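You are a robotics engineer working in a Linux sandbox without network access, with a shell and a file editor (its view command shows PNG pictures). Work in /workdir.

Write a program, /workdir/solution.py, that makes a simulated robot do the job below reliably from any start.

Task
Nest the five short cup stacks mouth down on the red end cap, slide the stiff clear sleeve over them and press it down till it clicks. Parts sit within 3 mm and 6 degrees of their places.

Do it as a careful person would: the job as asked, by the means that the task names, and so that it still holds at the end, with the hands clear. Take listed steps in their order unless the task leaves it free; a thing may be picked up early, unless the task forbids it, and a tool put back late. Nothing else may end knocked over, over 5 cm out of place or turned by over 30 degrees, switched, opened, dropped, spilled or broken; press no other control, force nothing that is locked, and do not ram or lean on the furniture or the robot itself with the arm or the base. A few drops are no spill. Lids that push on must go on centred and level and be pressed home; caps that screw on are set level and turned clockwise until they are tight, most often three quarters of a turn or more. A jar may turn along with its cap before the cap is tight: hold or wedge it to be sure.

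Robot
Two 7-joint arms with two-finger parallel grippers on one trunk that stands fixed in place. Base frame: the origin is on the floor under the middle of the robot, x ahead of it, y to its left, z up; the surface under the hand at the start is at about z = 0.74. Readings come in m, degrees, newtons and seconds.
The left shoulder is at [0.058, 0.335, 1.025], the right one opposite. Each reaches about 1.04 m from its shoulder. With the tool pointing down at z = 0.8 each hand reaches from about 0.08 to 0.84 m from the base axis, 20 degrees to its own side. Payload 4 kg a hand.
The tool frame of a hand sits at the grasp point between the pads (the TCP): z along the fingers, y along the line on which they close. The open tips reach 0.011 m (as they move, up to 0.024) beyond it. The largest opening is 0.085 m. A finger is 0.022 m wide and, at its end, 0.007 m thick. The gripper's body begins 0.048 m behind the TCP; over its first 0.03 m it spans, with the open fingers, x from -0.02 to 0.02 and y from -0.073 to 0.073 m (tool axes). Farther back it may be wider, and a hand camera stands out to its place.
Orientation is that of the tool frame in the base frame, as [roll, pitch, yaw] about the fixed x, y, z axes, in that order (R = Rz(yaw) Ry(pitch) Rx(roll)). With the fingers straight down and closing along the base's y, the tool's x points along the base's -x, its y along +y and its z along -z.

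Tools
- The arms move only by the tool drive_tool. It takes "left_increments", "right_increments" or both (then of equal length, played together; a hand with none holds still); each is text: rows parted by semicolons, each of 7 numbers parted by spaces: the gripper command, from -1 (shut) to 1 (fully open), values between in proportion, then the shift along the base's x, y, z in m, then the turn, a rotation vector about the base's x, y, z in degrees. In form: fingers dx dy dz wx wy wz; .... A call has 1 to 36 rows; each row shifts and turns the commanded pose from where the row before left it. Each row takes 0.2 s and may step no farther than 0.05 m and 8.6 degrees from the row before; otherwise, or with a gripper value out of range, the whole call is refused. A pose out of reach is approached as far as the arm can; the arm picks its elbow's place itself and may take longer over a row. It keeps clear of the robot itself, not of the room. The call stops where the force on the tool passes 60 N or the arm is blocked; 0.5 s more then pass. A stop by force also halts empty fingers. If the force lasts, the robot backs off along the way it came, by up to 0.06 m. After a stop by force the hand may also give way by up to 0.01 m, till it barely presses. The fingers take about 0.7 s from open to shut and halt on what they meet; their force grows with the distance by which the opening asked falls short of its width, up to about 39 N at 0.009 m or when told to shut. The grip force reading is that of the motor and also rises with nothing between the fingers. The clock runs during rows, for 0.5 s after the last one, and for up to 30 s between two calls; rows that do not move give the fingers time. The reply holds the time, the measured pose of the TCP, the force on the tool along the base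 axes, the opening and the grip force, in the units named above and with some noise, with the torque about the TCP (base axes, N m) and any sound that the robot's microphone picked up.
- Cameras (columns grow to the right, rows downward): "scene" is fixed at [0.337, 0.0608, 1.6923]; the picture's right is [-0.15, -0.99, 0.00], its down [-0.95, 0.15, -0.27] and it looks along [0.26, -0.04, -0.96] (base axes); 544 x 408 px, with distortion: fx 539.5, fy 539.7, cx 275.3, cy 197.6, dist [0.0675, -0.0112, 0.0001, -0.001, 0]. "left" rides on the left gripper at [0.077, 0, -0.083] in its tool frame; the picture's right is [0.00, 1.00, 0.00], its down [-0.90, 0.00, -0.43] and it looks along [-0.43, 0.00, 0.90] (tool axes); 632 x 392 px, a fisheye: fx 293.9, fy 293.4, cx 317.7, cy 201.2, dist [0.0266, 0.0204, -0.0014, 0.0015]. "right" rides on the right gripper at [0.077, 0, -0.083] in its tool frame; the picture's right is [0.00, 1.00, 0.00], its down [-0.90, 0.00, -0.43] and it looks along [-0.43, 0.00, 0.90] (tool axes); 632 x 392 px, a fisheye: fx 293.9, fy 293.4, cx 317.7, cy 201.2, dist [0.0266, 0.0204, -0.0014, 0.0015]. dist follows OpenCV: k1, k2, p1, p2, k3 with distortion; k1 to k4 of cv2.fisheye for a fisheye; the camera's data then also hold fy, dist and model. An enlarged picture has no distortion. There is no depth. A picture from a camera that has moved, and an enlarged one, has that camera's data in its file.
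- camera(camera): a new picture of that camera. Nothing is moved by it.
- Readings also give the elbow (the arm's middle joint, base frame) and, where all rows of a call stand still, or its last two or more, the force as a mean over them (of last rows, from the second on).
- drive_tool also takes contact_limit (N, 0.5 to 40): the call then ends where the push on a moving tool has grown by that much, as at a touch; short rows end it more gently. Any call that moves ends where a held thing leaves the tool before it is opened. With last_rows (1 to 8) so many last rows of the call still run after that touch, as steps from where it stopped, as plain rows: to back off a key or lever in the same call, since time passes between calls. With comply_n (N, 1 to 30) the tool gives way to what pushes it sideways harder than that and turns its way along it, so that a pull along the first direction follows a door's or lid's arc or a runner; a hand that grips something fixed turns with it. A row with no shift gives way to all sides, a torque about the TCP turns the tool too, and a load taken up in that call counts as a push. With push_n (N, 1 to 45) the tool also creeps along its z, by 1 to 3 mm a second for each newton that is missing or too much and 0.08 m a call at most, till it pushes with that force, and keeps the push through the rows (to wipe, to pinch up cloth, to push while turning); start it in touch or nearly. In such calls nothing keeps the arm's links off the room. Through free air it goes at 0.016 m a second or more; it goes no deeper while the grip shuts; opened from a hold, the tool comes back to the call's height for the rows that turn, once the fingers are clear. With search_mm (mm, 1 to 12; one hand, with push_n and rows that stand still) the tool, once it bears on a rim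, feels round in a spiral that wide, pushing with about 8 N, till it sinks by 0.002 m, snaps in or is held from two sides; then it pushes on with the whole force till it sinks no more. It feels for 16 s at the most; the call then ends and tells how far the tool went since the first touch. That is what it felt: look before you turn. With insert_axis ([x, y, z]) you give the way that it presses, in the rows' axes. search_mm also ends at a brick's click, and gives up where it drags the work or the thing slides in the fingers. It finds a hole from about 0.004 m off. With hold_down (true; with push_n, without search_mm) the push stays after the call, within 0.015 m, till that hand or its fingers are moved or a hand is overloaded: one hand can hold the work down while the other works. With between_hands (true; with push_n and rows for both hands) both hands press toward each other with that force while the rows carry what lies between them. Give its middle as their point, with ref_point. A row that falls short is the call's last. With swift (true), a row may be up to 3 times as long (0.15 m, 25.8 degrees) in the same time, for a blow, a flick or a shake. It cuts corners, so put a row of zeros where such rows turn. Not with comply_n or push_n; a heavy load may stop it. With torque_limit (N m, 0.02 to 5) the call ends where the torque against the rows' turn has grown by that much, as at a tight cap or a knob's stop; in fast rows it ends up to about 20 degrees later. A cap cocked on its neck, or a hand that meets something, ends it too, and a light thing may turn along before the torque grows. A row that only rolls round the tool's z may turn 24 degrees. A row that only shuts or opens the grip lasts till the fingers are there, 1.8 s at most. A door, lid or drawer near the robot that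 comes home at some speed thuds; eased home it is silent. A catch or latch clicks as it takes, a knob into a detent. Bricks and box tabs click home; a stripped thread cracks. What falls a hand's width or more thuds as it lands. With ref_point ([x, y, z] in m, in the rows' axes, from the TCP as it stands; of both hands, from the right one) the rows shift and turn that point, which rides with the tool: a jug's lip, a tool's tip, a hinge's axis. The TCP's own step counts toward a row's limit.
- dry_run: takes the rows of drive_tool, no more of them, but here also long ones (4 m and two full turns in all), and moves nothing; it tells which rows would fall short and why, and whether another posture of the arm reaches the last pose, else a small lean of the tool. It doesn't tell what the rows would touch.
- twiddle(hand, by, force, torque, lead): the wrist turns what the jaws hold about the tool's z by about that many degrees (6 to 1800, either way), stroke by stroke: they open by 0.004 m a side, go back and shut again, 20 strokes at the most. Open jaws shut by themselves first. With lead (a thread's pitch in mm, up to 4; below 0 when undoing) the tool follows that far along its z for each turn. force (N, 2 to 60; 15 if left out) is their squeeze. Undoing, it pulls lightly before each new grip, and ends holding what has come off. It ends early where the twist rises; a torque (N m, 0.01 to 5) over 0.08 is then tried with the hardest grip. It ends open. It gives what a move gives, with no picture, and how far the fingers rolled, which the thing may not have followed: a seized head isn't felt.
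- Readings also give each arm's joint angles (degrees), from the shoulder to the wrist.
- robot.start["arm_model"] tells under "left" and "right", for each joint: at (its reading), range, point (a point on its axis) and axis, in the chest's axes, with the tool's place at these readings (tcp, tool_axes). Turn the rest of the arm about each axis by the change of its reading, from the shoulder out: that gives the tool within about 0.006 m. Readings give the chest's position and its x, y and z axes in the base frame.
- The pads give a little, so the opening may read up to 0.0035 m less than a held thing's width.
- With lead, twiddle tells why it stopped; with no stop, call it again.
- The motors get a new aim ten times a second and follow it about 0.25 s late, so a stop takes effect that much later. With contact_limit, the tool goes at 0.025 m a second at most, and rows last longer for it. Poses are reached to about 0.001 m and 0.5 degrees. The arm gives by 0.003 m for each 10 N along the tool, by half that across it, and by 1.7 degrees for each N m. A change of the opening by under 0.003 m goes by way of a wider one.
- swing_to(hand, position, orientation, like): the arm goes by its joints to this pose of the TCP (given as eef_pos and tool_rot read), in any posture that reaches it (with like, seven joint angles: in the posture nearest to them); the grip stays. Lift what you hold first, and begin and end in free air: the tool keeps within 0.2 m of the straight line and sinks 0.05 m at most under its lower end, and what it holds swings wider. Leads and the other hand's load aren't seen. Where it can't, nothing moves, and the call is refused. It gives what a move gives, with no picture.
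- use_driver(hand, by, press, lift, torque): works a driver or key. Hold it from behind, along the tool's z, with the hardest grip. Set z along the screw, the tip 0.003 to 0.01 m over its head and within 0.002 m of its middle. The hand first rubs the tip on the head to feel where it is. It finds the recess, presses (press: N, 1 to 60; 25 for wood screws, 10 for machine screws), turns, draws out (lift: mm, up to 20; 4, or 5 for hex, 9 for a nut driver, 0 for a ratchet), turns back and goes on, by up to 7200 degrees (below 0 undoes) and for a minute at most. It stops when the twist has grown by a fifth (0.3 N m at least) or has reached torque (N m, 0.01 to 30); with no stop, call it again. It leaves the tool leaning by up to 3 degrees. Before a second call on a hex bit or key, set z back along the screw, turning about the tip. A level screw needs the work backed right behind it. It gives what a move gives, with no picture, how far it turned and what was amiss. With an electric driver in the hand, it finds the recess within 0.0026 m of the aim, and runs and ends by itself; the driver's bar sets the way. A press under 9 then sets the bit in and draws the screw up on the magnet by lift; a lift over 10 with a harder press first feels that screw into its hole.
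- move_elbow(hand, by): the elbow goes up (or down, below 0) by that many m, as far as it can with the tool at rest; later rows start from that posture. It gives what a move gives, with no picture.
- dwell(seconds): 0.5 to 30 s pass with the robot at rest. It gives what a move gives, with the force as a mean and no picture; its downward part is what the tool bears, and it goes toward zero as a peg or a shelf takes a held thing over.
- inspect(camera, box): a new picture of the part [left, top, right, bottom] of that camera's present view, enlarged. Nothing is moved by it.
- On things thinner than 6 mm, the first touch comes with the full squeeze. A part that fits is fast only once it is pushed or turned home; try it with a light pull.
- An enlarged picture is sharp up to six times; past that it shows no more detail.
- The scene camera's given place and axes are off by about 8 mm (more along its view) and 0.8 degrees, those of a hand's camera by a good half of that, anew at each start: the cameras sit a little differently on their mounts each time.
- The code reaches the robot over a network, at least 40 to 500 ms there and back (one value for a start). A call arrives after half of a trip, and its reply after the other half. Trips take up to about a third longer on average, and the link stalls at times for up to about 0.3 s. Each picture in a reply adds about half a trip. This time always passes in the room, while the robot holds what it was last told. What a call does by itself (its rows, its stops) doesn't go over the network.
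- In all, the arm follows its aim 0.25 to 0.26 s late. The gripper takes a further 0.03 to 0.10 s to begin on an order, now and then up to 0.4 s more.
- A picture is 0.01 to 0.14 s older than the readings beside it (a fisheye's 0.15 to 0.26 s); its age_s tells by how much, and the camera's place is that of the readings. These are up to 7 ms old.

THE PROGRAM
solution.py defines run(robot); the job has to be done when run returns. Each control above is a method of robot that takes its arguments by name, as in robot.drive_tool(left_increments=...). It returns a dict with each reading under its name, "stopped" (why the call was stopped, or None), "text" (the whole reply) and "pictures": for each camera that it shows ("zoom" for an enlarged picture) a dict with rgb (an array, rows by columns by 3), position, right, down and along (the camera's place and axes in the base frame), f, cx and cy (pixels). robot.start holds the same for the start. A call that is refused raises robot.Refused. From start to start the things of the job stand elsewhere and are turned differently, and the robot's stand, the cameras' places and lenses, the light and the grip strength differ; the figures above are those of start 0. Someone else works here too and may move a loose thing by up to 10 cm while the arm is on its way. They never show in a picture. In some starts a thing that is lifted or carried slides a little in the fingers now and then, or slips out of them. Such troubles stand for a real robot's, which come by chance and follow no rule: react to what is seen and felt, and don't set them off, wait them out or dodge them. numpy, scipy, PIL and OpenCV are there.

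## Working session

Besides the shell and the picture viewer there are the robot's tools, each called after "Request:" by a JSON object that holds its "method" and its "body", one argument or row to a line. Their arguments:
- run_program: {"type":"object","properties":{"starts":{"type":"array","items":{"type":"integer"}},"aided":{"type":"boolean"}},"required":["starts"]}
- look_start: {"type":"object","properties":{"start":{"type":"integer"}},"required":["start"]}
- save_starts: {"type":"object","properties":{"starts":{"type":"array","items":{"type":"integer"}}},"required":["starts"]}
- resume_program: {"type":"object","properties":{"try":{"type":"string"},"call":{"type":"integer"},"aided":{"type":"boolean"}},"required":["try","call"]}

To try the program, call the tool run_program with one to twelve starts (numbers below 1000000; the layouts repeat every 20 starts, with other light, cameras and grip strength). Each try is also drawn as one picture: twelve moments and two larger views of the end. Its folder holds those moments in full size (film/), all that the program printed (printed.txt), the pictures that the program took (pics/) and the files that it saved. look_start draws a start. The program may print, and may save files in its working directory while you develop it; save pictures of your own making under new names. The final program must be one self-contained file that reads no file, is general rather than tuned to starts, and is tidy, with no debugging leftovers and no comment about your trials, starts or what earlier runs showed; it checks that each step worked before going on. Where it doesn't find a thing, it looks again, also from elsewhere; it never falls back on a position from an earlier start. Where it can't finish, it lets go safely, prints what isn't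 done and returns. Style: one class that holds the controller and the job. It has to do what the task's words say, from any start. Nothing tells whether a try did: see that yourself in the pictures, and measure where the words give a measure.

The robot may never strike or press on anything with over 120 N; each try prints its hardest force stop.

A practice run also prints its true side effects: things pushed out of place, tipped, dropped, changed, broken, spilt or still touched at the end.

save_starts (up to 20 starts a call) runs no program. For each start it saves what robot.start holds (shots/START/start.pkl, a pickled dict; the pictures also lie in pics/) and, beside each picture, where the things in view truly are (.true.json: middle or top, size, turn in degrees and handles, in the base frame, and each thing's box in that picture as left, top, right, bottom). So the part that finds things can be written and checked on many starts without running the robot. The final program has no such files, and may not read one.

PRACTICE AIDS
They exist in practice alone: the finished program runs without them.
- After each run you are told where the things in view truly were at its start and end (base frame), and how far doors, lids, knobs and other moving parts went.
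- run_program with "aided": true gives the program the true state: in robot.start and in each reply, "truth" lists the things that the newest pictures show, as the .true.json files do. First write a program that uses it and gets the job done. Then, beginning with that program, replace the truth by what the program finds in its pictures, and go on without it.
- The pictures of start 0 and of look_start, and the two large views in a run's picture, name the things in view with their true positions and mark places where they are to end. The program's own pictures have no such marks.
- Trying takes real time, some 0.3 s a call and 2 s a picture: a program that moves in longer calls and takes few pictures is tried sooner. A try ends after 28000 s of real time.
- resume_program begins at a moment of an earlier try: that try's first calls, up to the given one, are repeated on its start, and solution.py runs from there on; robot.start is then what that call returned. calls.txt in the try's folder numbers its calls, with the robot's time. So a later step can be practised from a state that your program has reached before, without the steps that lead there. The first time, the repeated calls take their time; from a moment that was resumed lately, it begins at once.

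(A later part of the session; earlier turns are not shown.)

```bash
    i, j = np.unravel_index(np.argmax(votes), votes.shape)
    return votes[i, j] / len(spokes), plane[i + border, j + border]


def find_edges(light, view, centre, spokes, offsets):
    """Along each spoke, the point where the light falls fastest, and how fast it falls there."""
    radii = np.linalg.norm(spokes, axis=1, keepdims=True)
    points = centre + (spokes / radii)[:, None, :] * (radii + offsets)[:, :, None]
    fall = -np.gradient(sample(light, project(view, points)), axis=1)
    fall /= abs(offsets[1] - offsets[0]) * 1000
    return points[np.arange(len(points)), fall.argmax(axis=1)], fall.max(axis=1)


def fit_ring(light, view, ring, centre, frame, oval, may_squeeze):
    """Draw a ring onto the edges near it. Gives the share of them that shows, and its middle.

    The rows of frame are two directions in the ring's plane, and its axis.
    """
    def misfit(change):
        middle, rays = centre + change[:3] @ frame, edges - view.origin
        depths = (middle - view.origin) @ frame[2] / (rays @ frame[2])
        radii = np.linalg.norm(view.origin + rays * depths[..., None] - middle, axis=-1)
        wanted = np.outer([ring.inner, ring.outer], 1 + (oval + change[3] * give) * BULGE)
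        return ((radii - wanted) * ramp(falls, 0.02, 0.12)).ravel()

    give = may_squeeze / ring.outer
    for span in (0.0009, 0.0007, 0.0005):
        spokes = (SPOKES * (1 + oval * BULGE[:, None])) @ frame[:2]
        offsets = np.linspace(-span, span, 41)
        edges, falls = map(np.array, zip(
            find_edges(light, view, centre, spokes * ring.inner, -offsets),
            find_edges(light, view, centre, spokes * ring.outer, offsets)))
        fit = least_squares(misfit, np.zeros(4), bounds=(-0.01, 0.01), loss="cauchy",
                            f_scale=0.00015, x_scale=0.001, gtol=None, max_nfev=20)
        centre, oval = centre + fit.x[:3] @ frame, oval + fit.x[3] * give
    return np.mean((np.abs(fit.fun) < 0.0003) & (falls.ravel() > 0.08)), centre


def find_ring(view, ring, centre, axis, reach, rise, squeeze=None):
    """Measure a ring near centre: within reach across its axis and within rise along it.

    With squeeze, the ring may be pressed to an oval along that direction. Gives the share of its
    edges that shows, and its middle.
    """
    light = log_colours(view, 1.2)[..., ring.channel].copy()
    frame, ovals = np.array([*across(axis), axis]), [0]
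    if squeeze is not None:
        long_way = unit(np.cross(squeeze, axis))
        frame, ovals = np.array([long_way, np.cross(axis, long_way), axis]), [0, 0.03, 0.06]
    step = (np.linalg.norm(view.origin - centre) - rise) * 0.0005 / ring.outer
    heights = np.linspace(-rise, rise, int(2 * rise / step) + 2)
    trials = [(*ring_vote(light, view, ring, centre + height * axis,
                          (SPOKES * (1 + oval * BULGE[:, None]))[::2], frame, reach), oval)
              for height in heights for oval in ovals]
    trials.sort(key=lambda trial: -trial[0])
    return max((fit_ring(light, view, ring, middle, frame, oval, squeeze is not None)
                for _, middle, oval in trials[:3]), key=lambda fit: fit[0])


def unhidden(view, pose, opening):
    """One where a wide picture shows the room, zero on the fingers and in the dark corners."""
    hidden = (view.rgb.max(axis=2) < 12).astype(np.uint8)
    for box in finger_boxes(opening):
        outline = project(view, pose.at + box @ pose.turn.T).astype(np.int32)
        cv2.fillConvexPoly(hidden, cv2.convexHull(outline), 1)
    return 1 - cv2.dilate(hidden, np.ones((9, 9), np.uint8)).astype(np.float32)


def table_colour(view, seen):
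    """The usual colour of the table top in front of the robot, as logarithms."""
    pixels = project(view, box_points((0.5, 0.72), (-0.25, 0.25), (ROUGH_TABLE, ROUGH_TABLE)))
    columns, rows = pixels[sample(seen, pixels) > 0.99].astype(int).T
    colours = log_colours(view, 0.7)[rows, columns]
    blueness = colours[:, 2] - colours[:, 0]
    return np.median(colours[blueness >= np.median(blueness)], axis=0)


def sight_of(view, seen, table):
    """Sort the pixels of a wide view by how their colour differs from the table's."""
    red, green, blue = np.moveaxis(log_colours(view, 0.7) - table.astype(np.float32), -1, 0)
    bluish = ramp(blue - red, -0.22, -0.12)
    bare = bluish * ramp(blue - red, 0.45, 0.3) * ramp(blue - green, -0.2, -0.12)
    return Sight(view, seen * bare * ramp(np.abs(green), 0.9, 0.7),
                 seen * (1 - bluish) * ramp(red, -0.4, -0.1),
                 seen * ramp(red - green, 0.5, 0.8), red.copy(), seen)


def outline_match(sight, shape, tops, axes):
    """How well placings of a solid shape show pale inside their outline and bare table outside."""
    pixels = project(sight.view, surface(shape, tops, axes, shape.depths))
    normals = circle(16)
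    corners = np.take_along_axis(pixels, (pixels @ normals.T).argmax(axis=1)[..., None], axis=1)
    outline = np.concatenate([corners, (corners + np.roll(corners, 1, axis=1)) / 2], axis=1)
    normals = np.concatenate([normals, unit(normals + np.roll(normals, 1, axis=0))])
    margin = 0.003 * sight.view.focal[0] / np.linalg.norm(tops - sight.view.origin, axis=1)
    offsets = margin[:, None, None] * normals
    core = (corners + corners.mean(axis=1, keepdims=True)) / 2
    inside = sample(sight.pale, np.concatenate([outline - offsets, core], axis=1)).mean(axis=1)
    outside = sample(sight.blue, outline + offsets).mean(axis=1)
    return np.where(sample(sight.seen, outline).mean(axis=1) > 0.9, inside + outside - 1, np.nan)


def ring_match(sight, ring, tops, axes):
    """How much of a ring stands out from both its sides, for placings of a part."""
    middles = tops - ring.depth * axes
    spokes = circle(24) @ across(axes)
    pixels = project(sight.view, middles[:, None] + spokes * (ring.inner + ring.outer) / 2)
    normals = unit(np.roll(pixels, 1, axis=1) - np.roll(pixels, -1, axis=1))[..., ::-1] * [1, -1]
    scale = sight.view.focal[0] / np.linalg.norm(middles - sight.view.origin, axis=1)
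    offsets = (2 + scale * (ring.outer - ring.inner) * 0.7)[:, None, None] * normals
    sides = np.maximum(sample(sight.light, pixels + offsets), sample(sight.light, pixels - offsets))
    contrast = ramp(sample(sight.light, pixels) - sides, 0.02, 0.1 + 60 * (ring.outer - ring.inner))
    return np.where(sample(sight.seen, pixels).mean(axis=1) > 0.8, contrast.mean(axis=1), np.nan)


def agreed(scores):
    """The mean of the better half of the views that see each placing; two views at the least."""
    scores = np.asarray(scores)
    count = np.maximum((np.isfinite(scores).sum(axis=0) + 1) // 2, 2)
    best_first = -np.sort(-np.nan_to_num(scores), axis=0)
    return (best_first * (np.arange(len(scores))[:, None] < count)).sum(axis=0) / count


def match(sights, shape, tops, axes):
    """How well all the sights bear out each placing of a stack or of the sleeve, from 0 to 1."""
    if shape is STACK:
        return agreed([outline_match(sight, shape, tops, axes) for sight in sights])
    top, rim = (agreed([ring_match(sight, ring, tops, axes) for sight in sights])
                for ring in (shape.ring, SLEEVE_MOUTH))
    return 0.7 * top + 0.3 * rim


def polish(sights, part):
    """Shift a part on the table until it matches best. Gives the match and the part."""
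    shifts = np.array(list(product(range(-2, 3), range(-2, 3), [0])))
    for step in (0.002, 0.0007):
        tops = part.top + step * shifts
        scores = match(sights, part.shape, tops, np.tile(part.axis, (len(tops), 1)))
        part = part._replace(top=tops[scores.argmax()])
    return scores.max(), part


def find_standing(sights, shape, feet, wanted):
    """Up to so many parts of one shape that stand mouth down near any of the given points."""
    tops = feet + length(shape) * UP
    scores = match(sights, shape, tops, np.tile(UP, (len(tops), 1)))
    found = []
    for _ in range(wanted + 3):
        score, part = polish(sights, Part(shape, tops[scores.argmax()], UP))
        found.append((score, part))
        scores[apart(tops, part.top) < 0.04] = -1
    found.sort(key=lambda entry: -entry[0])
    return [part for score, part in found[:wanted] if score > 0.5]


# ---- The map of the table ----

def map_points(height):
    """The middle of every cell of the table map, at one height."""
    cells = np.stack(np.indices(MAP_SIZE), axis=-1) * MAP_CELL + MAP_CORNER
    return np.dstack([cells, np.full(MAP_SIZE, height)])


def read_map(values, points):
    cells = (points[..., :2] - MAP_CORNER) / MAP_CELL
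    return map_coordinates(values, np.moveaxis(cells, -1, 0), order=1, mode="nearest")


def band_mean(values, inner, outer):
    """For each cell of a map, the mean of the cells between two distances from it."""
    steps = np.arange(-int(outer / MAP_CELL), int(outer / MAP_CELL) + 1) * MAP_CELL
    radii = np.hypot(*np.meshgrid(steps, steps))
    band = ((radii >= inner) & (radii <= outer)).astype(np.float32)
    return cv2.filter2D(values, -1, band / band.sum())


def spot_cap(sight):
    """The likeliest place of the cap: a red disc in a holder of another colour, on the table."""
    cells = map_points(ROUGH_TABLE + length(CAP))
    red, blue = (sample(image, project(sight.view, cells)) for image in (sight.red, sight.blue))
    scores = (band_mean(red, 0, 0.028) - band_mean(red, 0.037, 0.048)) * band_mean(blue, 0.055, 0.07)
    return cells.reshape(-1, 3)[scores.argmax()]


def bare_table(sights, cells):
    """The cells that some sight shows as part of the empty table top."""
    blue = np.max([sample(sight.blue, project(sight.view, cells)) for sight in sights], axis=0)
    patches, _ = label(band_mean(blue, 0, 0.006) > 0.6)
    return patches == 1 + np.bincount(patches.ravel(), minlength=2)[1:].argmax()


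def free_room(bare, cells, parts):
    """How far each cell is from the cards and the other benches, and where the table begins."""
    front = (bare.sum(axis=1) * MAP_CELL > 0.2).argmax()
    unknown = ~bare & (np.maximum.accumulate(bare, axis=0) | ~bare.any(axis=0))
    unknown[:front] = False
    for part in parts:
        unknown &= distance_to(part, cells + 0.01 * UP) > 0.008
    patches, _ = label(unknown)
    large = np.bincount(patches.ravel()) * MAP_CELL ** 2 > 0.01
    blocked = np.maximum.accumulate(unknown & large[patches], axis=0)
    return distance_transform_edt(~blocked) * MAP_CELL, cells[front, 0, 0]


class CupSleever:
    """Drives one hand at a time, with the other parked, and knows how far the job has come."""

    def __init__(self, robot):
        self.robot = robot
        self.readings = robot.start
        self.hand = None
        self.opening = FULL_OPENING
        self.first_views = {hand: (view_of(robot.start["pictures"][hand]), self.pose_of(hand))
                            for hand in SIDES}
        self.mount_errors = {hand: np.zeros(6) for hand in SIDES}
        self.table_colours = {}
        self.table = ROUGH_TABLE
        self.room = self.front = None
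        self.cap = None         # the middle of its rim
        self.pile = None        # the middle of the top of whatever is on the cap
        self.parts = []         # the loose ones on the table
        self.load = None        # the held part, in the tool frame
        self.haven = None       # a free place where the load can be put down
        self.nested = 0
        self.sleeved = False
        self.clicked = False

    # ---- The job ----

    def run(self):
        for _ in range(SETBACKS):
            try:
                self.work()
                print("Done: five stacks are nested on the cap and the sleeve has clicked home.")
                return
            except (RuntimeError, self.robot.Refused) as setback:
                print(f"Setback: {setback}.")
                self.back_off()
        self.give_up()

    def work(self):
        """Take stock of the table and do whatever is left."""
        if self.cap is None:
            self.turn_cameras_forward()
            self.calibrate(self.find_cap())
        else:
            self.inspect_pile()
        if not self.sleeved:
            self.survey()
            while self.nested < STACKS:
                self.nest_next_stack()
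            self.slide_sleeve_on()
        self.press_sleeve()
        self.park()

    def nest_next_stack(self):
        stacks = [part for part in self.parts if part.shape is STACK]
        if not stacks:
            raise RuntimeError("a cup stack is missing")
        seat = self.seat(self.nested)
        stacks.sort(key=lambda part: apart(part.top, self.cap))
        plan = next(filter(None, (self.plan(stack, [seat]) for stack in stacks)), None)
        if plan is None:
            self.make_room()
            return
        self.pick(plan)
        self.bring_over_pile(plan.place.turn)
        # Paper cups bind a little before they are home, and slide on when the squeeze ends.
        slack = 0.026 if self.nested else 0.009
        if not self.feel_way_down(seat[2], slack, force=3, stride=0.002):
            raise RuntimeError("the stack would not go onto the pile")
        self.release()
        self.nested += 1
        self.inspect_pile(plan.place.turn)

    def slide_sleeve_on(self):
        sleeve = next((part for part in self.parts if part.shape is SLEEVE), None)
        if sleeve is None:
            raise RuntimeError("the sleeve is missing")
        home = self.cap + (length(SLEEVE) - SEAT_DEPTH) * UP
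        plan = self.plan(sleeve, [home])
        if plan is None:
            raise RuntimeError("no hand can take the sleeve")
        self.use(plan.hand)
        self.inspect_pile(plan.place.turn)
        if self.nested < STACKS:
            raise RuntimeError("the pile is not complete")
        self.pick(plan)
        self.bring_over_pile(plan.place.turn)
        if not self.feel_way_down(home[2], 0.007, force=5, stride=0.0013):
            raise RuntimeError("the sleeve would not go over the cups")
        self.sleeved = True
        for force in (12, 25):
            if not self.clicked:
                self.shift(raised(self.pose, -0.005), pace=0.001, contact_limit=force)
        self.release()
        self.inspect_pile(plan.place.turn)

    def press_sleeve(self):
        """If the sleeve has not clicked yet, press on its top until it does."""
        for force in (20, 35):
            if not self.clicked:
                self.press_pile(force)
        if not self.clicked:
            raise RuntimeError("the sleeve has not clicked")

    def make_room(self):
        """Move the loose part that stands nearest to the cap out of the hand's way."""
        for part in sorted(self.parts, key=lambda part: apart(part.top, self.cap)):
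            spots = self.free_spots(part.shape, (0.17, 0.24), 0.04)
            spots.sort(key=lambda spot: apart(spot, part.top))
            plan = self.plan(part, spots[:4])
            if plan:
                self.pick(plan)
                self.haven = plan.place
                self.put_down()
                return
        raise RuntimeError("no part is within reach")

    def back_off(self):
        """Put down what the hand holds, and lift it clear."""
        for step in (self.put_down, self.release):
            try:
                step()
            except (RuntimeError, self.robot.Refused) as trouble:
                print(f"While backing off: {trouble}.")

    def give_up(self):
        try:
            self.park()
        except (RuntimeError, self.robot.Refused) as trouble:
            print(f"The hand is not parked: {trouble}.")
        sleeve = "has clicked" if self.clicked else "has not clicked" if self.sleeved else "is not on"
        print(f"Not done: {self.nested} of {STACKS} stacks are nested and the sleeve {sleeve}.")

    # ---- Handling ----

    def pick(self, plan):
        """Grip a standing part just under its top and lift it off the table."""
        part, grip, turn = plan.part, plan.part.shape.grip, plan.pick.turn
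        self.use(plan.hand)
        self.opening = grip.wide
        self.travel(Pose(part.top + 0.045 * UP, turn), self.table + OVER_PARTS)
        self.check_parts()
        part = self.measure(part)
        self.move(Pose(part.top + 0.03 * UP, turn))
        self.move(Pose(part.top - grip.depth * UP, turn), pace=0.004, contact_limit=3)
        part = self.measure(part)
        self.settle(Pose(part.top - grip.depth * UP, turn))
        self.set_opening(grip.tight)
        width = self.readings[self.hand + "_grip_width"]
        if self.readings[self.hand + "_grasp_force"] < 2 or width > grip.tight + 0.012:
            raise RuntimeError(f"the fingers did not get hold of the {part.shape.name}")
        self.load = in_tool(self.measure(part, squeezed=True), self.pose)
        self.haven = self.pose
        self.parts = [other for other in self.parts if other is not plan.part]
        self.move(raised(self.pose, 0.012), pace=0.006)

    def bring_over_pile(self, turn):
        """Carry the load to the pile, measure how it sits in the fingers and line it up."""
        shape, start = self.load.shape, self.pose
        spots = [holding(self.load, turn, spot) for spot in self.free_spots(shape, (0.1,), 0.012)]
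        spots = [pose for pose in spots if self.clearance([pose], shape.grip.wide) > 0.008]
        nearest = min(spots, key=lambda pose: apart(pose.at, start.at), default=None)
        if nearest and apart(start.at, self.cap) > 0.12:
            self.travel(raised(nearest, 0.012))
            self.haven = nearest
        over = self.pile + (length(shape) + 0.015) * UP
        for _ in range(3):
            beside = no_lower(self.haven, holding(self.load, turn, over).at[2])
            self.travel(beside, beside.at[2])
            self.measure_load()
            self.travel(holding(self.load, turn, over))
            load = in_base(self.load, self.pose)
            if apart(self.measure(load, squeezed=True).top, load.top) < 0.001:
                return
        raise RuntimeError(f"the {shape.name} keeps sliding in the fingers")

    def feel_way_down(self, home, slack, force, stride):
        """Lower the load along the pile until its top is within slack of its home height.

        Where its mouth catches on a rim, it is lifted a little and tried slightly to one side.
        """
        turn = self.pose.turn
        for offset in (np.zeros(3), *stride * compass(6), *2 * stride * compass(6)):
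            self.lower(turn, offset, home - 0.003, force)
            if in_base(self.load, self.pose).top[2] < home + slack:
                return True
            self.move(raised(self.pose, 0.006), pace=0.003)
            self.measure_load()
        return False

    def lower(self, turn, offset, floor, force):
        """Steer the load's mouth down the pile's axis until it touches or its top is at floor."""
        height = in_base(self.load, self.pose).top[2]
        for level in np.linspace(height, floor, int(abs(height - floor) / 0.012) + 2):
            top = self.on_axis(level - length(self.load.shape)) + offset
            aim = between(self.pose, holding(self.load, turn, at_height(top, level)), 0.85)
            if self.shift(aim, pace=0.002, contact_limit=force):
                return

    def put_down(self):
        """Stand the load, if there is one, on the free place that was chosen for it."""
        if self.load is None or self.sleeved:
            return
        shape = self.load.shape
        foot = mouth(in_base(self.load, self.pose))
        if apart(foot, self.cap) < 0.05:
            self.move(raised(self.pose, max(0, self.pile[2] + 0.015 - foot[2])), pace=0.008)
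        top = at_height(self.haven.at, self.table + length(shape))
        down = holding(self.load, self.haven.turn, top)
        self.travel(raised(down, 0.015))
        self.shift(raised(down, -0.01), pace=0.002, contact_limit=3)
        self.parts.append(Part(shape, top, UP))
        self.release()

    def release(self):
        """Open the fingers as far as their job needs and lift them over everything near."""
        if self.load:
            self.set_opening(self.load.shape.grip.wide)
        elif self.opening > 0:
            self.set_opening(min(self.opening + 0.025, FULL_OPENING))
        self.load = None
        self.move(raised(self.pose, 0.02), pace=0.01)
        self.move(no_lower(raised(self.pose, 0.03), self.table + OVER_PARTS))

    def press_pile(self, force):
        """Press straight down on the top of the pile with the shut fingertips."""
        turn = self.best_pose(self.hand, self.pile, 25, 0.0, 0.1).pose.turn
        tips = tip_length(0.0) * turn[:, 2] - 0.011 * turn[:, 0]
        self.opening = 0.0
        self.travel(Pose(self.pile + 0.03 * UP - tips, turn), self.table + OVER_PARTS)
        self.settle(Pose(self.pile + 0.006 * UP - tips, turn))
        self.shift(raised(self.pose, -0.04), pace=0.0015, contact_limit=force)
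        self.release()

    # ---- Planning ----

    def seat(self, below):
        """Where the top of a stack belongs when so many stacks are under it."""
        return self.cap + (length(STACK) - SEAT_DEPTH + below * PITCH) * UP

    def on_axis(self, height):
        """The middle of the pile, which may lean a little, at some height."""
        share = ramp(height, self.cap[2], max(self.pile[2], self.cap[2] + 0.01))
        return at_height(self.cap + share * (self.pile - self.cap), height)

    def fixtures(self):
        return [Part(HOLDER, at_height(self.cap, self.table + length(HOLDER)), UP),
                Part(CAP, self.cap, UP)]

    def clearance(self, poses, opening, gripped=None):
        """The least distance of the hand and its load from everything else, over some poses.

        The part or the pile whose top is at gripped is left out.
        """
        points = hand_points(opening)
        if self.load:
            depths = np.linspace(0, length(self.load.shape), 8)
            points = np.concatenate([points, surface(*self.load, depths)])
        cloud = np.concatenate([pose.at + points @ pose.turn.T for pose in poses])
        heights = cloud[:, 2] - self.table
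        walls = read_map(self.room, cloud - np.outer(heights, [CARD_LEAN, 0, 0]))
        things = self.parts + [Part(STACK, self.seat(below), UP) for below in range(self.nested)]
        if gripped is not None:
            things = [part for part in things if apart(part.top, gripped) > 0.01]
        low = cloud[heights < OVER_PARTS]
        gaps = [distance_to(part, low).min(initial=1) for part in things + self.fixtures()]
        return min(np.maximum(walls, heights - CARD_HEIGHT).min(), *gaps)

    def best_pose(self, hand, at, lean, opening, headroom, gripped=None):
        """The roomiest and least strained way for a hand to be at a point and to rise from there."""
        choices = []
        for swing in range(-75, 76, 15):
            azimuth = bearing(at - shoulder(hand)) + swing
            pose = Pose(at, attitude(azimuth, lean))
            strain = stretch(hand, no_lower(raised(pose, headroom), self.table + OVER_PARTS))
            if strain < 1 and abs(azimuth) < 100:
                gap = self.clearance([pose], opening, at if gripped is None else gripped)
                cost = (swing / 45) ** 2 + 2 * ramp(strain, 0.88, 1) + 6 * ramp(gap, 0.025, 0) ** 2
                choices.append(Choice(cost if gap > LEAST_GAP else np.inf, pose))
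        return min(choices, key=lambda choice: choice.cost,
                   default=Choice(np.inf, Pose(at, attitude(bearing(at - shoulder(hand)), 40))))

    def plan(self, part, goals):
        """The best way to take a standing part to any of the goals for its top; None if none."""
        grip, plans = part.shape.grip, []
        others, self.parts = self.parts, [other for other in self.parts if other is not part]
        for hand, lean in product(SIDES, grip.leans):
            pick = self.best_pose(hand, part.top - grip.depth * UP, lean, grip.wide, 0.07)
            for goal in goals if pick.cost < np.inf else ():
                headroom = length(part.shape) + 0.01
                place = self.best_pose(hand, goal - grip.depth * UP, lean, grip.wide, headroom)
                crossing = max(0, -SIDES[hand] * part.top[1])
                cost = (pick.cost + place.cost + abs(lean - grip.leans[0]) / 10 + 8 * crossing
                        + 0.2 * (hand != self.hand))
                plans.append(Plan(cost, hand, part, pick.pose, place.pose))
        self.parts = others
        return min((plan for plan in plans if plan.cost < np.inf), key=lambda plan: plan.cost,
                   default=None)

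    def free_spots(self, shape, distances, margin):
        """Places for the top of a part that stands clear of everything, so far from the cap."""
        feet = np.concatenate([at_height(self.cap, self.table) + distance * compass(20)
                               for distance in distances])
        gaps = [distance_to(part, feet + 0.012 * UP) for part in self.parts]
        room = np.min([*gaps, read_map(self.room, feet), feet[:, 0] - self.front - 0.01], axis=0)
        return list(feet[room > shape.radii[-1] + margin] + length(shape) * UP)

    # ---- Looking ----

    def find_cap(self):
        for (x, y), hand in product(((0.55, 0.1), (0.62, 0.0), (0.5, 0.25), (0.66, 0.2)), SIDES):
            self.use(hand)
            self.move(Pose(np.array([x, SIDES[hand] * y, self.table + OVER_CARDS]), attitude(0, 30)))
            share, cap = self.find(CAP.ring, spot_cap(self.sight()), UP, 0.02, 0.02)
            if share > 0.6:
                return cap
        raise RuntimeError("the end cap is nowhere to be seen")

    def calibrate(self, cap):
        """Find how each camera sits on its mount, and the cap's place, from many looks at the cap."""
        def misfit(unknowns):
            errors = dict(zip(SIDES, unknowns[3:].reshape(2, 6)))
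            misses = []
            for hand, turn, origin, ray in looks:
                shift, twist = errors[hand].reshape(2, 3) @ turn.T
                miss = origin + shift + turned(ray, twist) - unknowns[:3]
                misses.append((miss - 0.6 * (miss @ unit(ray)) * unit(ray)) / 0.0004)
            return np.concatenate([*misses, unknowns[3:] / np.tile(np.repeat([0.01, 1], 3), 2)])

        looks = []
        for hand in sorted(SIDES, key=lambda hand: hand != self.hand):
            self.use(hand)
            looks += self.looks_at_cap(cap)
        fit = least_squares(misfit, np.r_[cap, np.zeros(12)], loss="soft_l1", x_scale="jac")
        self.mount_errors = dict(zip(SIDES, fit.x[3:].reshape(2, 6)))
        self.cap = self.pile = fit.x[:3]
        self.table = self.cap[2] - length(CAP)

    def looks_at_cap(self, cap):
        """Measure the cap from several sides: the tool's attitude, the camera's place and the ray."""
        looks = []
        for swing, lean, back, aside, height in CAP_LOOKS:
            azimuth = bearing(cap - shoulder(self.hand)) + swing * SIDES[self.hand]
            at = cap - back * heading(azimuth) + aside * SIDES[self.hand] * heading(azimuth + 90)
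            pose = Pose(at_height(at, self.table + height), attitude(azimuth, lean))
            if stretch(self.hand, pose) < 1 and len(looks) < 7:
                self.move(pose)
                view = self.zoom(cap, 0.055)
                share, middle = find_ring(view, CAP.ring, cap, UP, 0.02, 0.02)
                if share > 0.75:
                    looks.append((self.hand, self.pose.turn, view.origin, middle - view.origin))
        if len(looks) < 4:
            raise RuntimeError(f"the {self.hand} camera has too few clear looks at the cap")
        return looks

    def survey(self):
        """Find the loose parts and the room round them; look from elsewhere if one is missing."""
        sights, cells = [], map_points(self.table)
        for further, wider in ((0, 1), (0.06, 0.6)):
            for hand in sorted(SIDES, key=lambda hand: hand != self.hand):
                self.use(hand)
                for ahead, aside, lean in STATIONS:
                    at = self.cap + [ahead + further, SIDES[hand] * aside * wider, 0]
                    self.travel(Pose(at_height(at, self.table + OVER_CARDS), attitude(0, lean)))
                    sights.append(self.sight())
            bare = bare_table(sights, cells)
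            near = (distance_transform_edt(~bare) * MAP_CELL < 0.045) & (apart(cells, self.cap) > 0.05)
            self.parts = (find_standing(sights, STACK, cells[near & ~bare], STACKS - self.nested)
                          + find_standing(sights, SLEEVE, cells[near], 1))
            self.room, self.front = free_room(bare, cells, self.parts + self.fixtures())
            if len(self.parts) == STACKS - self.nested + 1:
                return

    def check_parts(self):
        """Make sure that no part in view has left its place."""
        sight = self.sight()
        for part in self.parts:
            ring = part.shape.ring
            edge = part.top + SPOKES @ across(part.axis) * (ring.inner + ring.outer) / 2
            if sample(sight.blue, project(sight.view, edge)).mean() > 0.6:
                raise RuntimeError(f"a {part.shape.name} is no longer where it was")

    def measure(self, part, squeezed=False):
        """The part with its top where the camera sees it now."""
        squeeze = self.pose.turn[:, 1] if squeezed else None
        share, top = self.find(part.shape.ring, part.top, part.axis, 0.012, 0.009, squeeze)
        if share < RING_SEEN:
            raise RuntimeError(f"the {part.shape.name} is not where it should be")
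        return part._replace(top=top)

    def measure_load(self):
        """See how the load sits in the fingers; the sleeve's mouth shows through its clear top."""
        before = in_base(self.load, self.pose)
        part = self.measure(before, squeezed=True)
        if part.shape is SLEEVE:
            guess = part.top - SLEEVE_MOUTH.depth * part.axis
            share, middle = self.find(SLEEVE_MOUTH, guess, part.axis, 0.02, 0.005)
            if share > RING_SEEN:
                part = part._replace(axis=unit(part.top - middle))
        self.load = in_tool(part, self.pose)

    def inspect_pile(self, turn=None):
        """Look down on the cap to see what is on it, and tamp a stack that has not gone home."""
        for may_tamp in (True, False):
            self.look_at_pile(turn)
            if self.sleeved or self.pile[2] < self.cap[2] + 0.02:
                count = STACKS * self.sleeved
                break
            level = 1 + (self.pile[2] - self.seat(0)[2]) / PITCH
            count = min(round(level), STACKS)
            if not may_tamp or (count <= self.nested and abs(level - count) * PITCH < 0.004):
                break
            self.press_pile(5)
        self.nested = count

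    def look_at_pile(self, turn):
        """Measure the uppermost ring on the cap: the sleeve's, a stack's or the cap's own."""
        top = self.seat(self.nested - 1)
        at = at_height(self.cap, max(self.table + OVER_PARTS, top[2] + 0.07))
        if turn is None:
            turn = attitude(bearing(at - shoulder(self.hand)), 36)
        self.opening = max(self.opening, STACK.grip.wide)
        self.travel(Pose(at, turn), at[2])
        guesses = [(STACK, self.seat(below) + 0.008 * UP) for below in range(STACKS)]
        guesses.sort(key=lambda guess: abs(guess[1][2] - top[2]))
        guesses.insert(len(guesses) * bool(self.nested), (CAP, self.cap))
        if self.nested == STACKS:
            guesses.insert(0, (SLEEVE, self.cap + (length(SLEEVE) - SEAT_DEPTH + 0.008) * UP))
        for shape, guess in guesses:
            view = self.zoom(guess, shape.ring.outer + 0.022)
            share, middle = find_ring(view, shape.ring, guess, UP, 0.01, 0.016)
            if share > 0.6:
                self.pile, self.sleeved = middle, shape is SLEEVE
                return
        raise RuntimeError("the top of the pile cannot be made out")

    def find(self, ring, centre, axis, reach, rise, squeeze=None):
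        view = self.zoom(centre, ring.outer + reach + 0.006)
        return find_ring(view, ring, centre, axis, reach, rise, squeeze)

    def sight(self):
        view = self.corrected(self.robot.camera(camera=self.hand)["pictures"][self.hand])
        seen = unhidden(view, self.pose, self.opening)
        if self.hand not in self.table_colours:
            self.table_colours[self.hand] = table_colour(view, seen)
        return sight_of(view, seen, self.table_colours[self.hand])

    def zoom(self, centre, radius):
        """An enlarged picture of what lies within radius of a point."""
        first, then = self.first_views[self.hand]
        moved = self.pose.turn @ then.turn.T
        wide = first._replace(origin=self.pose.at + moved @ (first.origin - then.at),
                              axes=first.axes @ moved.T)
        last_pixel = np.array(first.rgb.shape[1::-1]) - 1
        half = radius * wide.focal[0] / np.linalg.norm(centre - wide.origin)
        half = int(np.clip(half, 40, last_pixel.min() // 2))
        middle = np.clip(project(wide, centre), half, last_pixel - half).astype(int)
        box = np.r_[middle - half, middle + half].tolist()
        return self.corrected(self.robot.inspect(camera=self.hand, box=box)["pictures"]["zoom"])

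    def corrected(self, picture):
        """A picture's view with the error of the camera's mount taken out."""
        view = view_of(picture)
        shift, twist = self.mount_errors[self.hand].reshape(2, 3) @ self.pose.turn.T
        return view._replace(origin=view.origin + shift, axes=turned(view.axes.T, twist).T)

    # ---- Moving ----

    def pose_of(self, hand):
        turn = Rotation.from_euler("xyz", self.readings[hand + "_tool_rot"], degrees=True)
        return Pose(np.array(self.readings[hand + "_eef_pos"]), turn.as_matrix())

    @property
    def pose(self):
        return self.pose_of(self.hand)

    def turn_cameras_forward(self):
        """Roll each wrist, the way it has room to, until its camera is on the far side."""
        for self.hand, side in SIDES.items():
            at = np.array([0.44, 0.28 * side, self.table + OVER_CARDS])
            self.move(no_lower(self.pose, at[2]))
            if self.pose.turn[0, 0] < 0:
                self.move(Pose(at, attitude(-90 * side, 0)))
            self.park()

    def use(self, hand):
        if hand != self.hand:
            self.park()
            self.hand = hand

    def park(self):
        self.opening = FULL_OPENING
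        at = np.array([0.37, 0.38 * SIDES[self.hand], self.table + OVER_CARDS + 0.02])
        self.travel(Pose(at, attitude(0, 15)), self.table + OVER_PARTS)

    def travel(self, goal, lowest=0.0):
        """Go to a pose by the lowest path that is clear, straight or round a corner."""
        start = self.pose
        if self.room is not None:
            for pose in self.route(start, goal, max(lowest, min(start.at[2], goal.at[2]))):
                if np.linalg.norm(pose.at - self.pose.at) > 0.004 < np.linalg.norm(pose.at - goal.at):
                    self.move(pose)
        self.move(goal)

    def route(self, start, goal, lowest):
        nearer, farther = sorted((start.at, goal.at), key=lambda at: at[0])
        corner = Pose(np.array([nearer[0], farther[1], 0]), between(start, goal, 0.5).turn)
        best_gap, best_path = -1, None
        for height in np.arange(lowest, lowest + 0.2, 0.02):
            for stops in ((start, goal), (start, corner, goal)):
                path = [no_lower(pose, height) for pose in stops]
                gap = self.clearance(sweep(path), self.opening)
                if gap > 0.012:
                    return path
                if gap > best_gap + 0.002:
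                    best_gap, best_path = gap, path
            if max(stretch(self.hand, raised(pose, 0.02)) for pose in path) > 1:
                break
        return best_path

    def settle(self, goal):
        """Trim the hand's pose until it is right to within a millimetre."""
        for _ in range(3):
            if np.linalg.norm(goal.at - self.pose.at) > 0.001:
                self.move(goal, pace=0.005)

    def move(self, goal, pace=None, **options):
        """Go straight to a pose, and make sure that the hand got there."""
        for _ in range(2):
            stopped = self.shift(goal, pace or (0.025 if self.load else 0.04), **options)
            if stopped:
                raise RuntimeError(f"the {self.hand} hand was stopped: {stopped}")
            if (np.linalg.norm(goal.at - self.pose.at) < 0.005
                    and np.linalg.norm(turn_between(self.pose.turn, goal.turn)) < 3):
                return
        raise RuntimeError(f"the {self.hand} hand fell short of its goal")

    def shift(self, goal, pace, **options):
        """Drive toward a pose in rows no longer than pace. Gives the reason if it was stopped."""
        step = np.r_[goal.at - self.pose.at, turn_between(self.pose.turn, goal.turn)]
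        count = int(max(np.linalg.norm(step[:3]) / pace, np.linalg.norm(step[3:]) / 7)) + 1
        return self.drive([step / count] * count + [np.zeros(6)], **options)

    def set_opening(self, width):
        self.opening = width
        self.drive([np.zeros(6)] * 4)

    def drive(self, rows, **options):
        fingers = 2 * self.opening / FULL_OPENING - 1
        for first in range(0, len(rows), 36):
            text = "; ".join(" ".join(f"{value:.5f}" for value in (fingers, *row))
                             for row in rows[first:first + 36])
            self.readings = self.robot.drive_tool(**{self.hand + "_increments": text}, **options)
            self.listen()
            stopped = self.readings["stopped"]
            if stopped and "left the tool" in stopped and self.load:
                name, self.load = self.load.shape.name, None
                raise RuntimeError(f"the {name} slipped out of the fingers")
            if stopped:
                return stopped
        return None

    def listen(self):
        """Note the click of the sleeve in its cap."""
        if self.nested == STACKS and "snap" in str(self.readings.get("heard")):
            self.clicked = True


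def run(robot):
    CupSleever(robot).run()
E
cat > harness.py <<'E'


# ======== development harness (not part of the final program) ========
import pickle as _pickle, time as _time, traceback as _tb, sys as _sys
np.set_printoptions(precision=1, suppress=True, linewidth=200)
_T = open('trace.txt', 'w'); _LOG = []; _STATE = {'truth': {}, 'n': 0, 't': 0}
def _w(*a): print(f"[{_STATE['n']:3d} {_STATE['t']:5.1f}]", *a, file=_T); _T.flush()
def _pack(o):
    o = dict(o)
    if o.get('pictures'):
        o['pictures'] = {k: dict(p, rgb=cv2.imencode('.png', p['rgb'], [16, 1])[1]) for k, p in o['pictures'].items()}
    return o
class _Robot:
    def __init__(s, r): s.r = r; s.start = r.start; s.Refused = r.Refused; _LOG.append(('start', {}, _pack(r.start))); s._tr(r.start)
    def _tr(s, o):
        if o.get('pictures') and o.get('truth') is not None: _STATE['truth'] = o['truth']
    def __getattr__(s, name):
        def call(**kw):
            _STATE['n'] += 1
            o = getattr(s.r, name)(**kw); _LOG.append((name, kw, _pack(o))); s._tr(o)
            _STATE['t'] = o.get('time', _STATE['t'])
            if name == 'drive_tool' and (o['stopped'] or o.get('heard')):
                h = 'left' if 'left_increments' in kw else 'right'
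                _w('   !', o.get('heard'), (o['stopped'] or '')[:70], o[h + '_eef_pos'], o[h + '_ft_force'])
            return o
        return call
def _near(p, names):
    best = None
    for t in _STATE['truth'] or []:
        if any(n in t['name'] for n in names):
            top = np.array([*t['centre'][:2], t['foot_top_z'][1]])
            if best is None or np.linalg.norm(top - p) < np.linalg.norm(best[0] - p): best = (top, t['tilt'])
    return '' if best is None else f'err {(p - best[0]) * 1e3} tilt {best[1]}'
_fr = find_ring
def find_ring(view, ring, centre, axis, reach, rise, squeeze=None):
    q, m = _fr(view, ring, centre, axis, reach, rise, squeeze)
    name = {STACK.ring: 'five', SLEEVE.ring: 'clear', CAP.ring: 'end cap'}.get(ring, 'mouth')
    _w(f'   ring {name:7s}{"S" if squeeze is not None else " "} q={q:.2f} d={(m - centre) * 1e3}', _near(m, [name]), '<-', _sys._getframe(2).f_code.co_name, _sys._getframe(3).f_code.co_name)
    return q, m
_po = polish
def polish(sights, part):
    s, p = _po(sights, part); _w(f'   cand {p.shape.name} {s:.2f} {np.round(p.top * 1e3)} {p.axis}'); return s, p
def _wrap(name, after=None):
    f = getattr(CupSleever, name, None)
    if f is None: return
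    def g(self, *a, **k):
        _w(name, self.hand, 'nested', self.nested)
        try: r = f(self, *a, **k)
        except Exception as e:
            if not getattr(e, '_seen', 0): _w('   EXC', repr(e)); e._seen = 1
            raise
        if after: _w('  ', after(self, r, *a))
        return r
    setattr(CupSleever, name, g)
def _pl(s, p, *a):
    if p is None: return 'no plan'
    return f"plan {p.hand} cost {p.cost:.1f} top {p.part.top * 1e3} az {bearing(p.pick.turn[:, 2]):.0f}/{bearing(p.place.turn[:, 2]):.0f} lean {np.degrees(np.arccos(-p.pick.turn[2, 2])):.0f}"
def _gr(s, r, *a): return f"width {s.readings[s.hand + '_grip_width']} force {s.readings[s.hand + '_grasp_force']} joints {s.readings[s.hand + '_joint angles']}"
_wrap('calibrate', lambda s, r, *a: f"cap {s.cap * 1e3} " + ' '.join(f'{e[:3] * 1e3} {np.round(e[3:] * 10)}' for e in s.mount_errors.values()))
_wrap('plan', _pl); _wrap('pick', _gr)
_wrap('feel_way_down', lambda s, r, home, *a: f"{r} above home {(in_base(s.load, s.pose).top[2] - home) * 1e3:.1f} " + _gr(s, r))
_wrap('inspect_pile', lambda s, r, *a: f"nested {s.nested} sleeved {s.sleeved} pile-cap {(s.pile - s.cap) * 1e3}")
_wrap('measure_load', lambda s, r, *a: f"axis {in_base(s.load, s.pose).axis * 57.3}")
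for _n in ('survey', 'bring_over_pile', 'put_down', 'press_pile', 'make_room', 'back_off', 'work', 'stand_up', 'turn_round'): _wrap(_n)
def run(robot):
    t = _time.process_time()
    try:
        c = CupSleever(_Robot(robot)); c.run()
    except Exception:
        _w(_tb.format_exc()); print('CRASH', _tb.format_exc()[-300:])
    _w('cpu', _time.process_time() - t)
    _pickle.dump(_LOG, open('log.pkl', 'wb'))
E
cat > build.sh <<'E'
#!/bin/sh
cd /workdir/dev
if [ "$1" = final ]; then cp prog.py ../solution.py; else cat prog.py harness.py > ../solution.py; fi
python3 -c "import ast;ast.parse(open('/workdir/solution.py').read())" && wc -l ../solution.py
E
chmod +x build.sh; ./build.sh; df -h /workdir | tail -1
cat > t4.py <<'E'
import pickle,time
from prog import *
import prog
from mont import mont
np.set_printoptions(precision=1,suppress=True,linewidth=200)
po=prog.polish
def pp(s,p):
    r=po(s,p); print(f'{r[0]:.2f}',end=' '); return r
prog.polish=pp
ims=[]
for s in (24,31,43,59,66,77):
    l=pickle.load(open(f'/workdir/runs/007_start{s}/log.pkl','rb')); sights=[]; tc={}
    T=l[0]['truth']; cap=np.array([t['centre'] for t in T if 'end cap' in t['name']][0]); cap[2]=0.765
    for o in l:
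        if 'left_eef_pos' in o: last=o
        if o.get('tag') in('first','survey'):
            h=o['hand']; P=Pose(np.array(last[h+'_eef_pos']),Rotation.from_euler('xyz',last[h+'_tool_rot'],degrees=True).as_matrix())
            v=view_of(o['pictures'][h]); seen=unhidden(v,P,0.085); tc.setdefault(h,table_colour(v,seen)); sights.append(sight_of(v,seen,tc[h]))
    print(s,'cap',[apart(spot_cap(x),cap).round(3) for x in sights])
    cells=map_points(0.74); t=time.time()
    bare=bare_table(sights,cells); near=(distance_transform_edt(~bare)*MAP_CELL<0.045)&(apart(cells,cap)>0.05)
    parts=find_standing(sights,STACK,cells[near&~bare],5); print('|',end=' '); parts+=find_standing(sights,SLEEVE,cells[near],1); print(time.time()-t)
    tt=np.array([t['centre'] for t in T]); print('  ',[round(apart(tt,p.top).min()*1e3) for p in parts])
    room,front=free_room(bare,cells,parts+[Part(HOLDER,at_height(cap,0.756),UP)])
    im=np.dstack([bare*200,np.minimum(room*2000,120),(room==0)*200]).astype(np.uint8)[::-1,::-1]
    x=sights[3]
    ims+=[cv2.resize(im,(632,392),interpolation=0),(np.dstack([x.blue,x.pale,np.maximum(x.red,0.4*(1-x.seen))])*255).astype(np.uint8)]
mont(ims,4,470,'a.png')
E
python3 t4.py
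```

```text
1126 ../solution.py
/dev/vda        252G  2.3G   79G   3% /
24 cap [np.float64(0.008), np.float64(0.006), np.float64(0.008), np.float64(0.003), np.float64(0.005)]
0.98 0.80 0.81 0.72 0.63 0.37 0.31 0.28 | 0.60 0.15 0.12 0.12 4.484521865844727
   [5, 4, 5, 4, 15, 5]
31 cap [np.float64(0.005), np.float64(0.018), np.float64(0.002), np.float64(0.005), np.float64(0.011)]
0.81 0.73 0.66 0.67 0.62 0.35 0.36 0.29 | 0.59 0.11 0.13 0.11 4.795757293701172
   [5, 17, 4, 17, 14, 7]
43 cap [np.float64(0.014), np.float64(0.005), np.float64(0.01), np.float64(0.005), np.float64(0.006)]
0.86 0.90 0.94 0.86 0.72 0.36 0.33 0.33 | 0.69 0.17 0.14 0.18 4.499751091003418
   [6, 6, 2, 5, 7, 6]
59 cap [np.float64(0.002), np.float64(0.005), np.float64(0.002), np.float64(0.005), np.float64(0.005)]
0.88 0.96 0.82 0.75 0.74 0.36 0.32 0.28 | 0.84 0.12 0.12 0.12 4.253056764602661
   [6, 4, 5, 2, 3, 4]
66 cap [np.float64(0.016), np.float64(0.005), np.float64(0.011), np.float64(0.007), np.float64(0.004)]
1.00 0.99 0.96 0.93 0.83 0.36 0.35 0.36 | 0.68 0.19 0.16 0.15 4.1492533683776855
   [4, 6, 6, 5, 6, 12]
77 cap [np.float64(0.009), np.float64(0.007), np.float64(0.009), np.float64(0.002), np.float64(0.007)]
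0.93 0.96 0.93 0.88 0.83 0.35 0.35 0.33 | 0.85 0.16 0.15 0.14 3.908912420272827
   [6, 4, 5, 6, 5, 4]
```

View /workdir/dev/a.png

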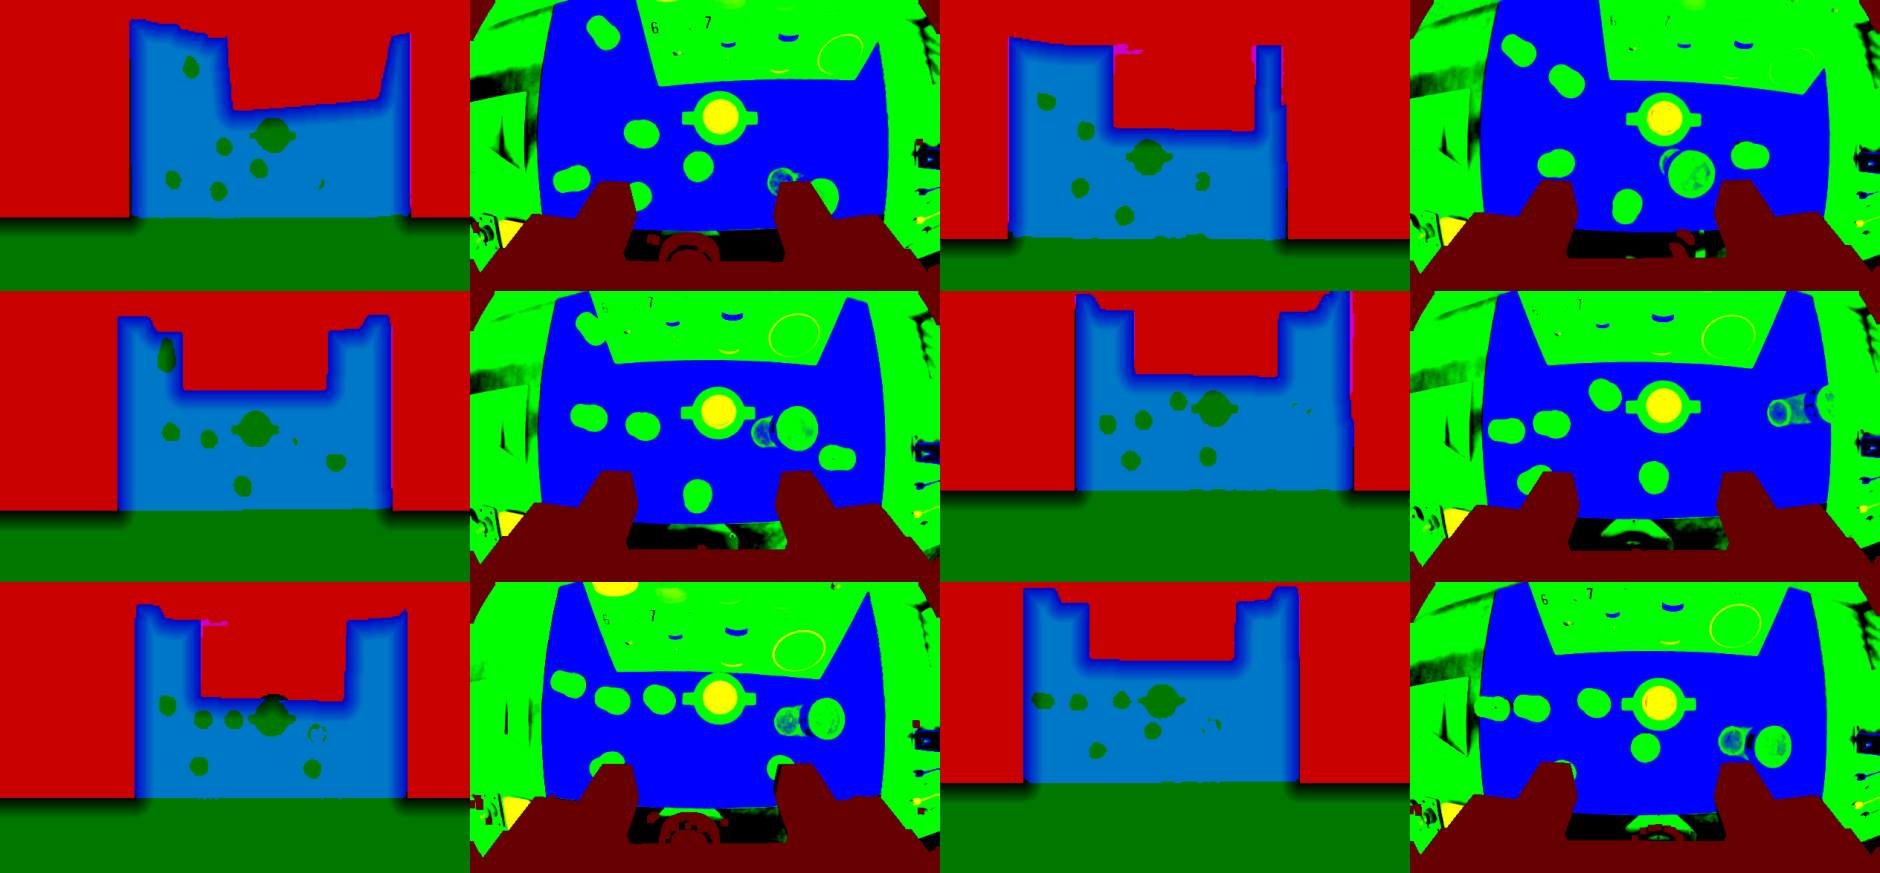

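Request:
{"method": "run_program", "body": {
  "starts": [100,111],
  "aided": true
}}

```text
start 100: the program ran to its end; ended at 327 s after 231 calls; force stops 0; side effects: none; picture: runs/008_start100/film.png
truly, at the start (base frame, m): five-cup stack middle [0.602, 0.177, 0.773], turned 136.0 degrees; five-cup stack middle [0.647, 0.308, 0.773], turned -174.0 degrees; five-cup stack middle [0.711, 0.078, 0.773], turned 66.0 degrees; five-cup stack middle [0.76, 0.278, 0.773], turned -32.0 degrees; five-cup stack middle [0.576, 0.086, 0.773], turned 95.0 degrees; stiff clear sleeve middle [0.574, -0.223, 0.819], turned 109.0 degrees; red sleeve end cap middle [0.67, -0.015, 0.756], turned -90.0 degrees; brass cone nut middle [0.385, 0.61, 0.861], turned -90.0 degrees; red scrap tray middle [0.385, 0.49, 0.751], turned -90.0 degrees; nylon pilot cone middle [0.385, 0.61, 0.835], turned -90.0 degrees; new curling die middle [0.385, 0.61, 0.81], turned -90.0 degrees
truly, at the end (base frame, m): five-cup stack middle [0.67, -0.015, 0.827], turned 117.0 degrees; five-cup stack middle [0.67, -0.015, 0.869], turned 162.0 degrees; five-cup stack middle [0.671, -0.014, 0.785], turned 27.0 degrees; five-cup stack middle [0.67, -0.015, 0.848], turned -56.0 degrees; five-cup stack middle [0.67, -0.014, 0.806], turned 65.0 degrees; stiff clear sleeve middle [0.67, -0.015, 0.831], turned 125.0 degrees; red scrap tray middle [0.385, 0.49, 0.751], turned -90.0 degrees; yellow hose plug middle [0.335, -0.552, 0.748], turned -180.0 degrees; red hose plug middle [0.415, -0.562, 0.748], turned -180.0 degrees; blue hose plug middle [0.495, -0.557, 0.748], turned -180.0 degrees
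Done: five stacks are nested on the cap and the sleeve has clicked home.

start 111: the program ran to its end; ended at 568 s after 333 calls; force stops 0; side effects: none; picture: runs/008_start111/film.png
truly, at the start (base frame, m): five-cup stack middle [0.46, 0.152, 0.773], turned -101.0 degrees; five-cup stack middle [0.535, 0.283, 0.773], turned 116.0 degrees; five-cup stack middle [0.689, 0.267, 0.773], turned -3.0 degrees; five-cup stack middle [0.766, 0.382, 0.773], turned 26.0 degrees; five-cup stack middle [0.553, -0.076, 0.773], turned 113.0 degrees; stiff clear sleeve middle [0.536, 0.064, 0.819], turned 97.0 degrees; sleeving leaflet middle [0.791, -0.024, 0.873], turned -91.0 degrees; red sleeve end cap middle [0.62, 0.085, 0.756], turned -90.0 degrees; blue hose plug middle [0.445, -0.457, 0.748], turned -180.0 degrees; red hose plug middle [0.365, -0.462, 0.748], turned -180.0 degrees; red scrap tray middle [0.335, 0.59, 0.751], turned -90.0 degrees
truly, at the end (base frame, m): five-cup stack middle [0.62, 0.085, 0.806], turned -171.0 degrees; five-cup stack middle [0.62, 0.085, 0.827], turned 24.0 degrees; five-cup stack middle [0.62, 0.085, 0.848], turned 4.0 degrees; five-cup stack middle [0.62, 0.085, 0.869], turned 12.0 degrees; five-cup stack middle [0.62, 0.085, 0.785], turned 40.0 degrees; stiff clear sleeve middle [0.62, 0.085, 0.831], turned 103.0 degrees; red hose plug middle [0.365, -0.462, 0.748], turned -180.0 degrees; blue hose plug middle [0.445, -0.457, 0.748], turned -180.0 degrees; yellow hose plug middle [0.285, -0.452, 0.748], turned -180.0 degrees; red scrap tray middle [0.335, 0.59, 0.751], turned -90.0 degrees
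Setback: a cup stack is no longer where it was.
Setback: the sleeve keeps sliding in the fingers.
Done: five stacks are nested on the cap and the sleeve has clicked home.
```

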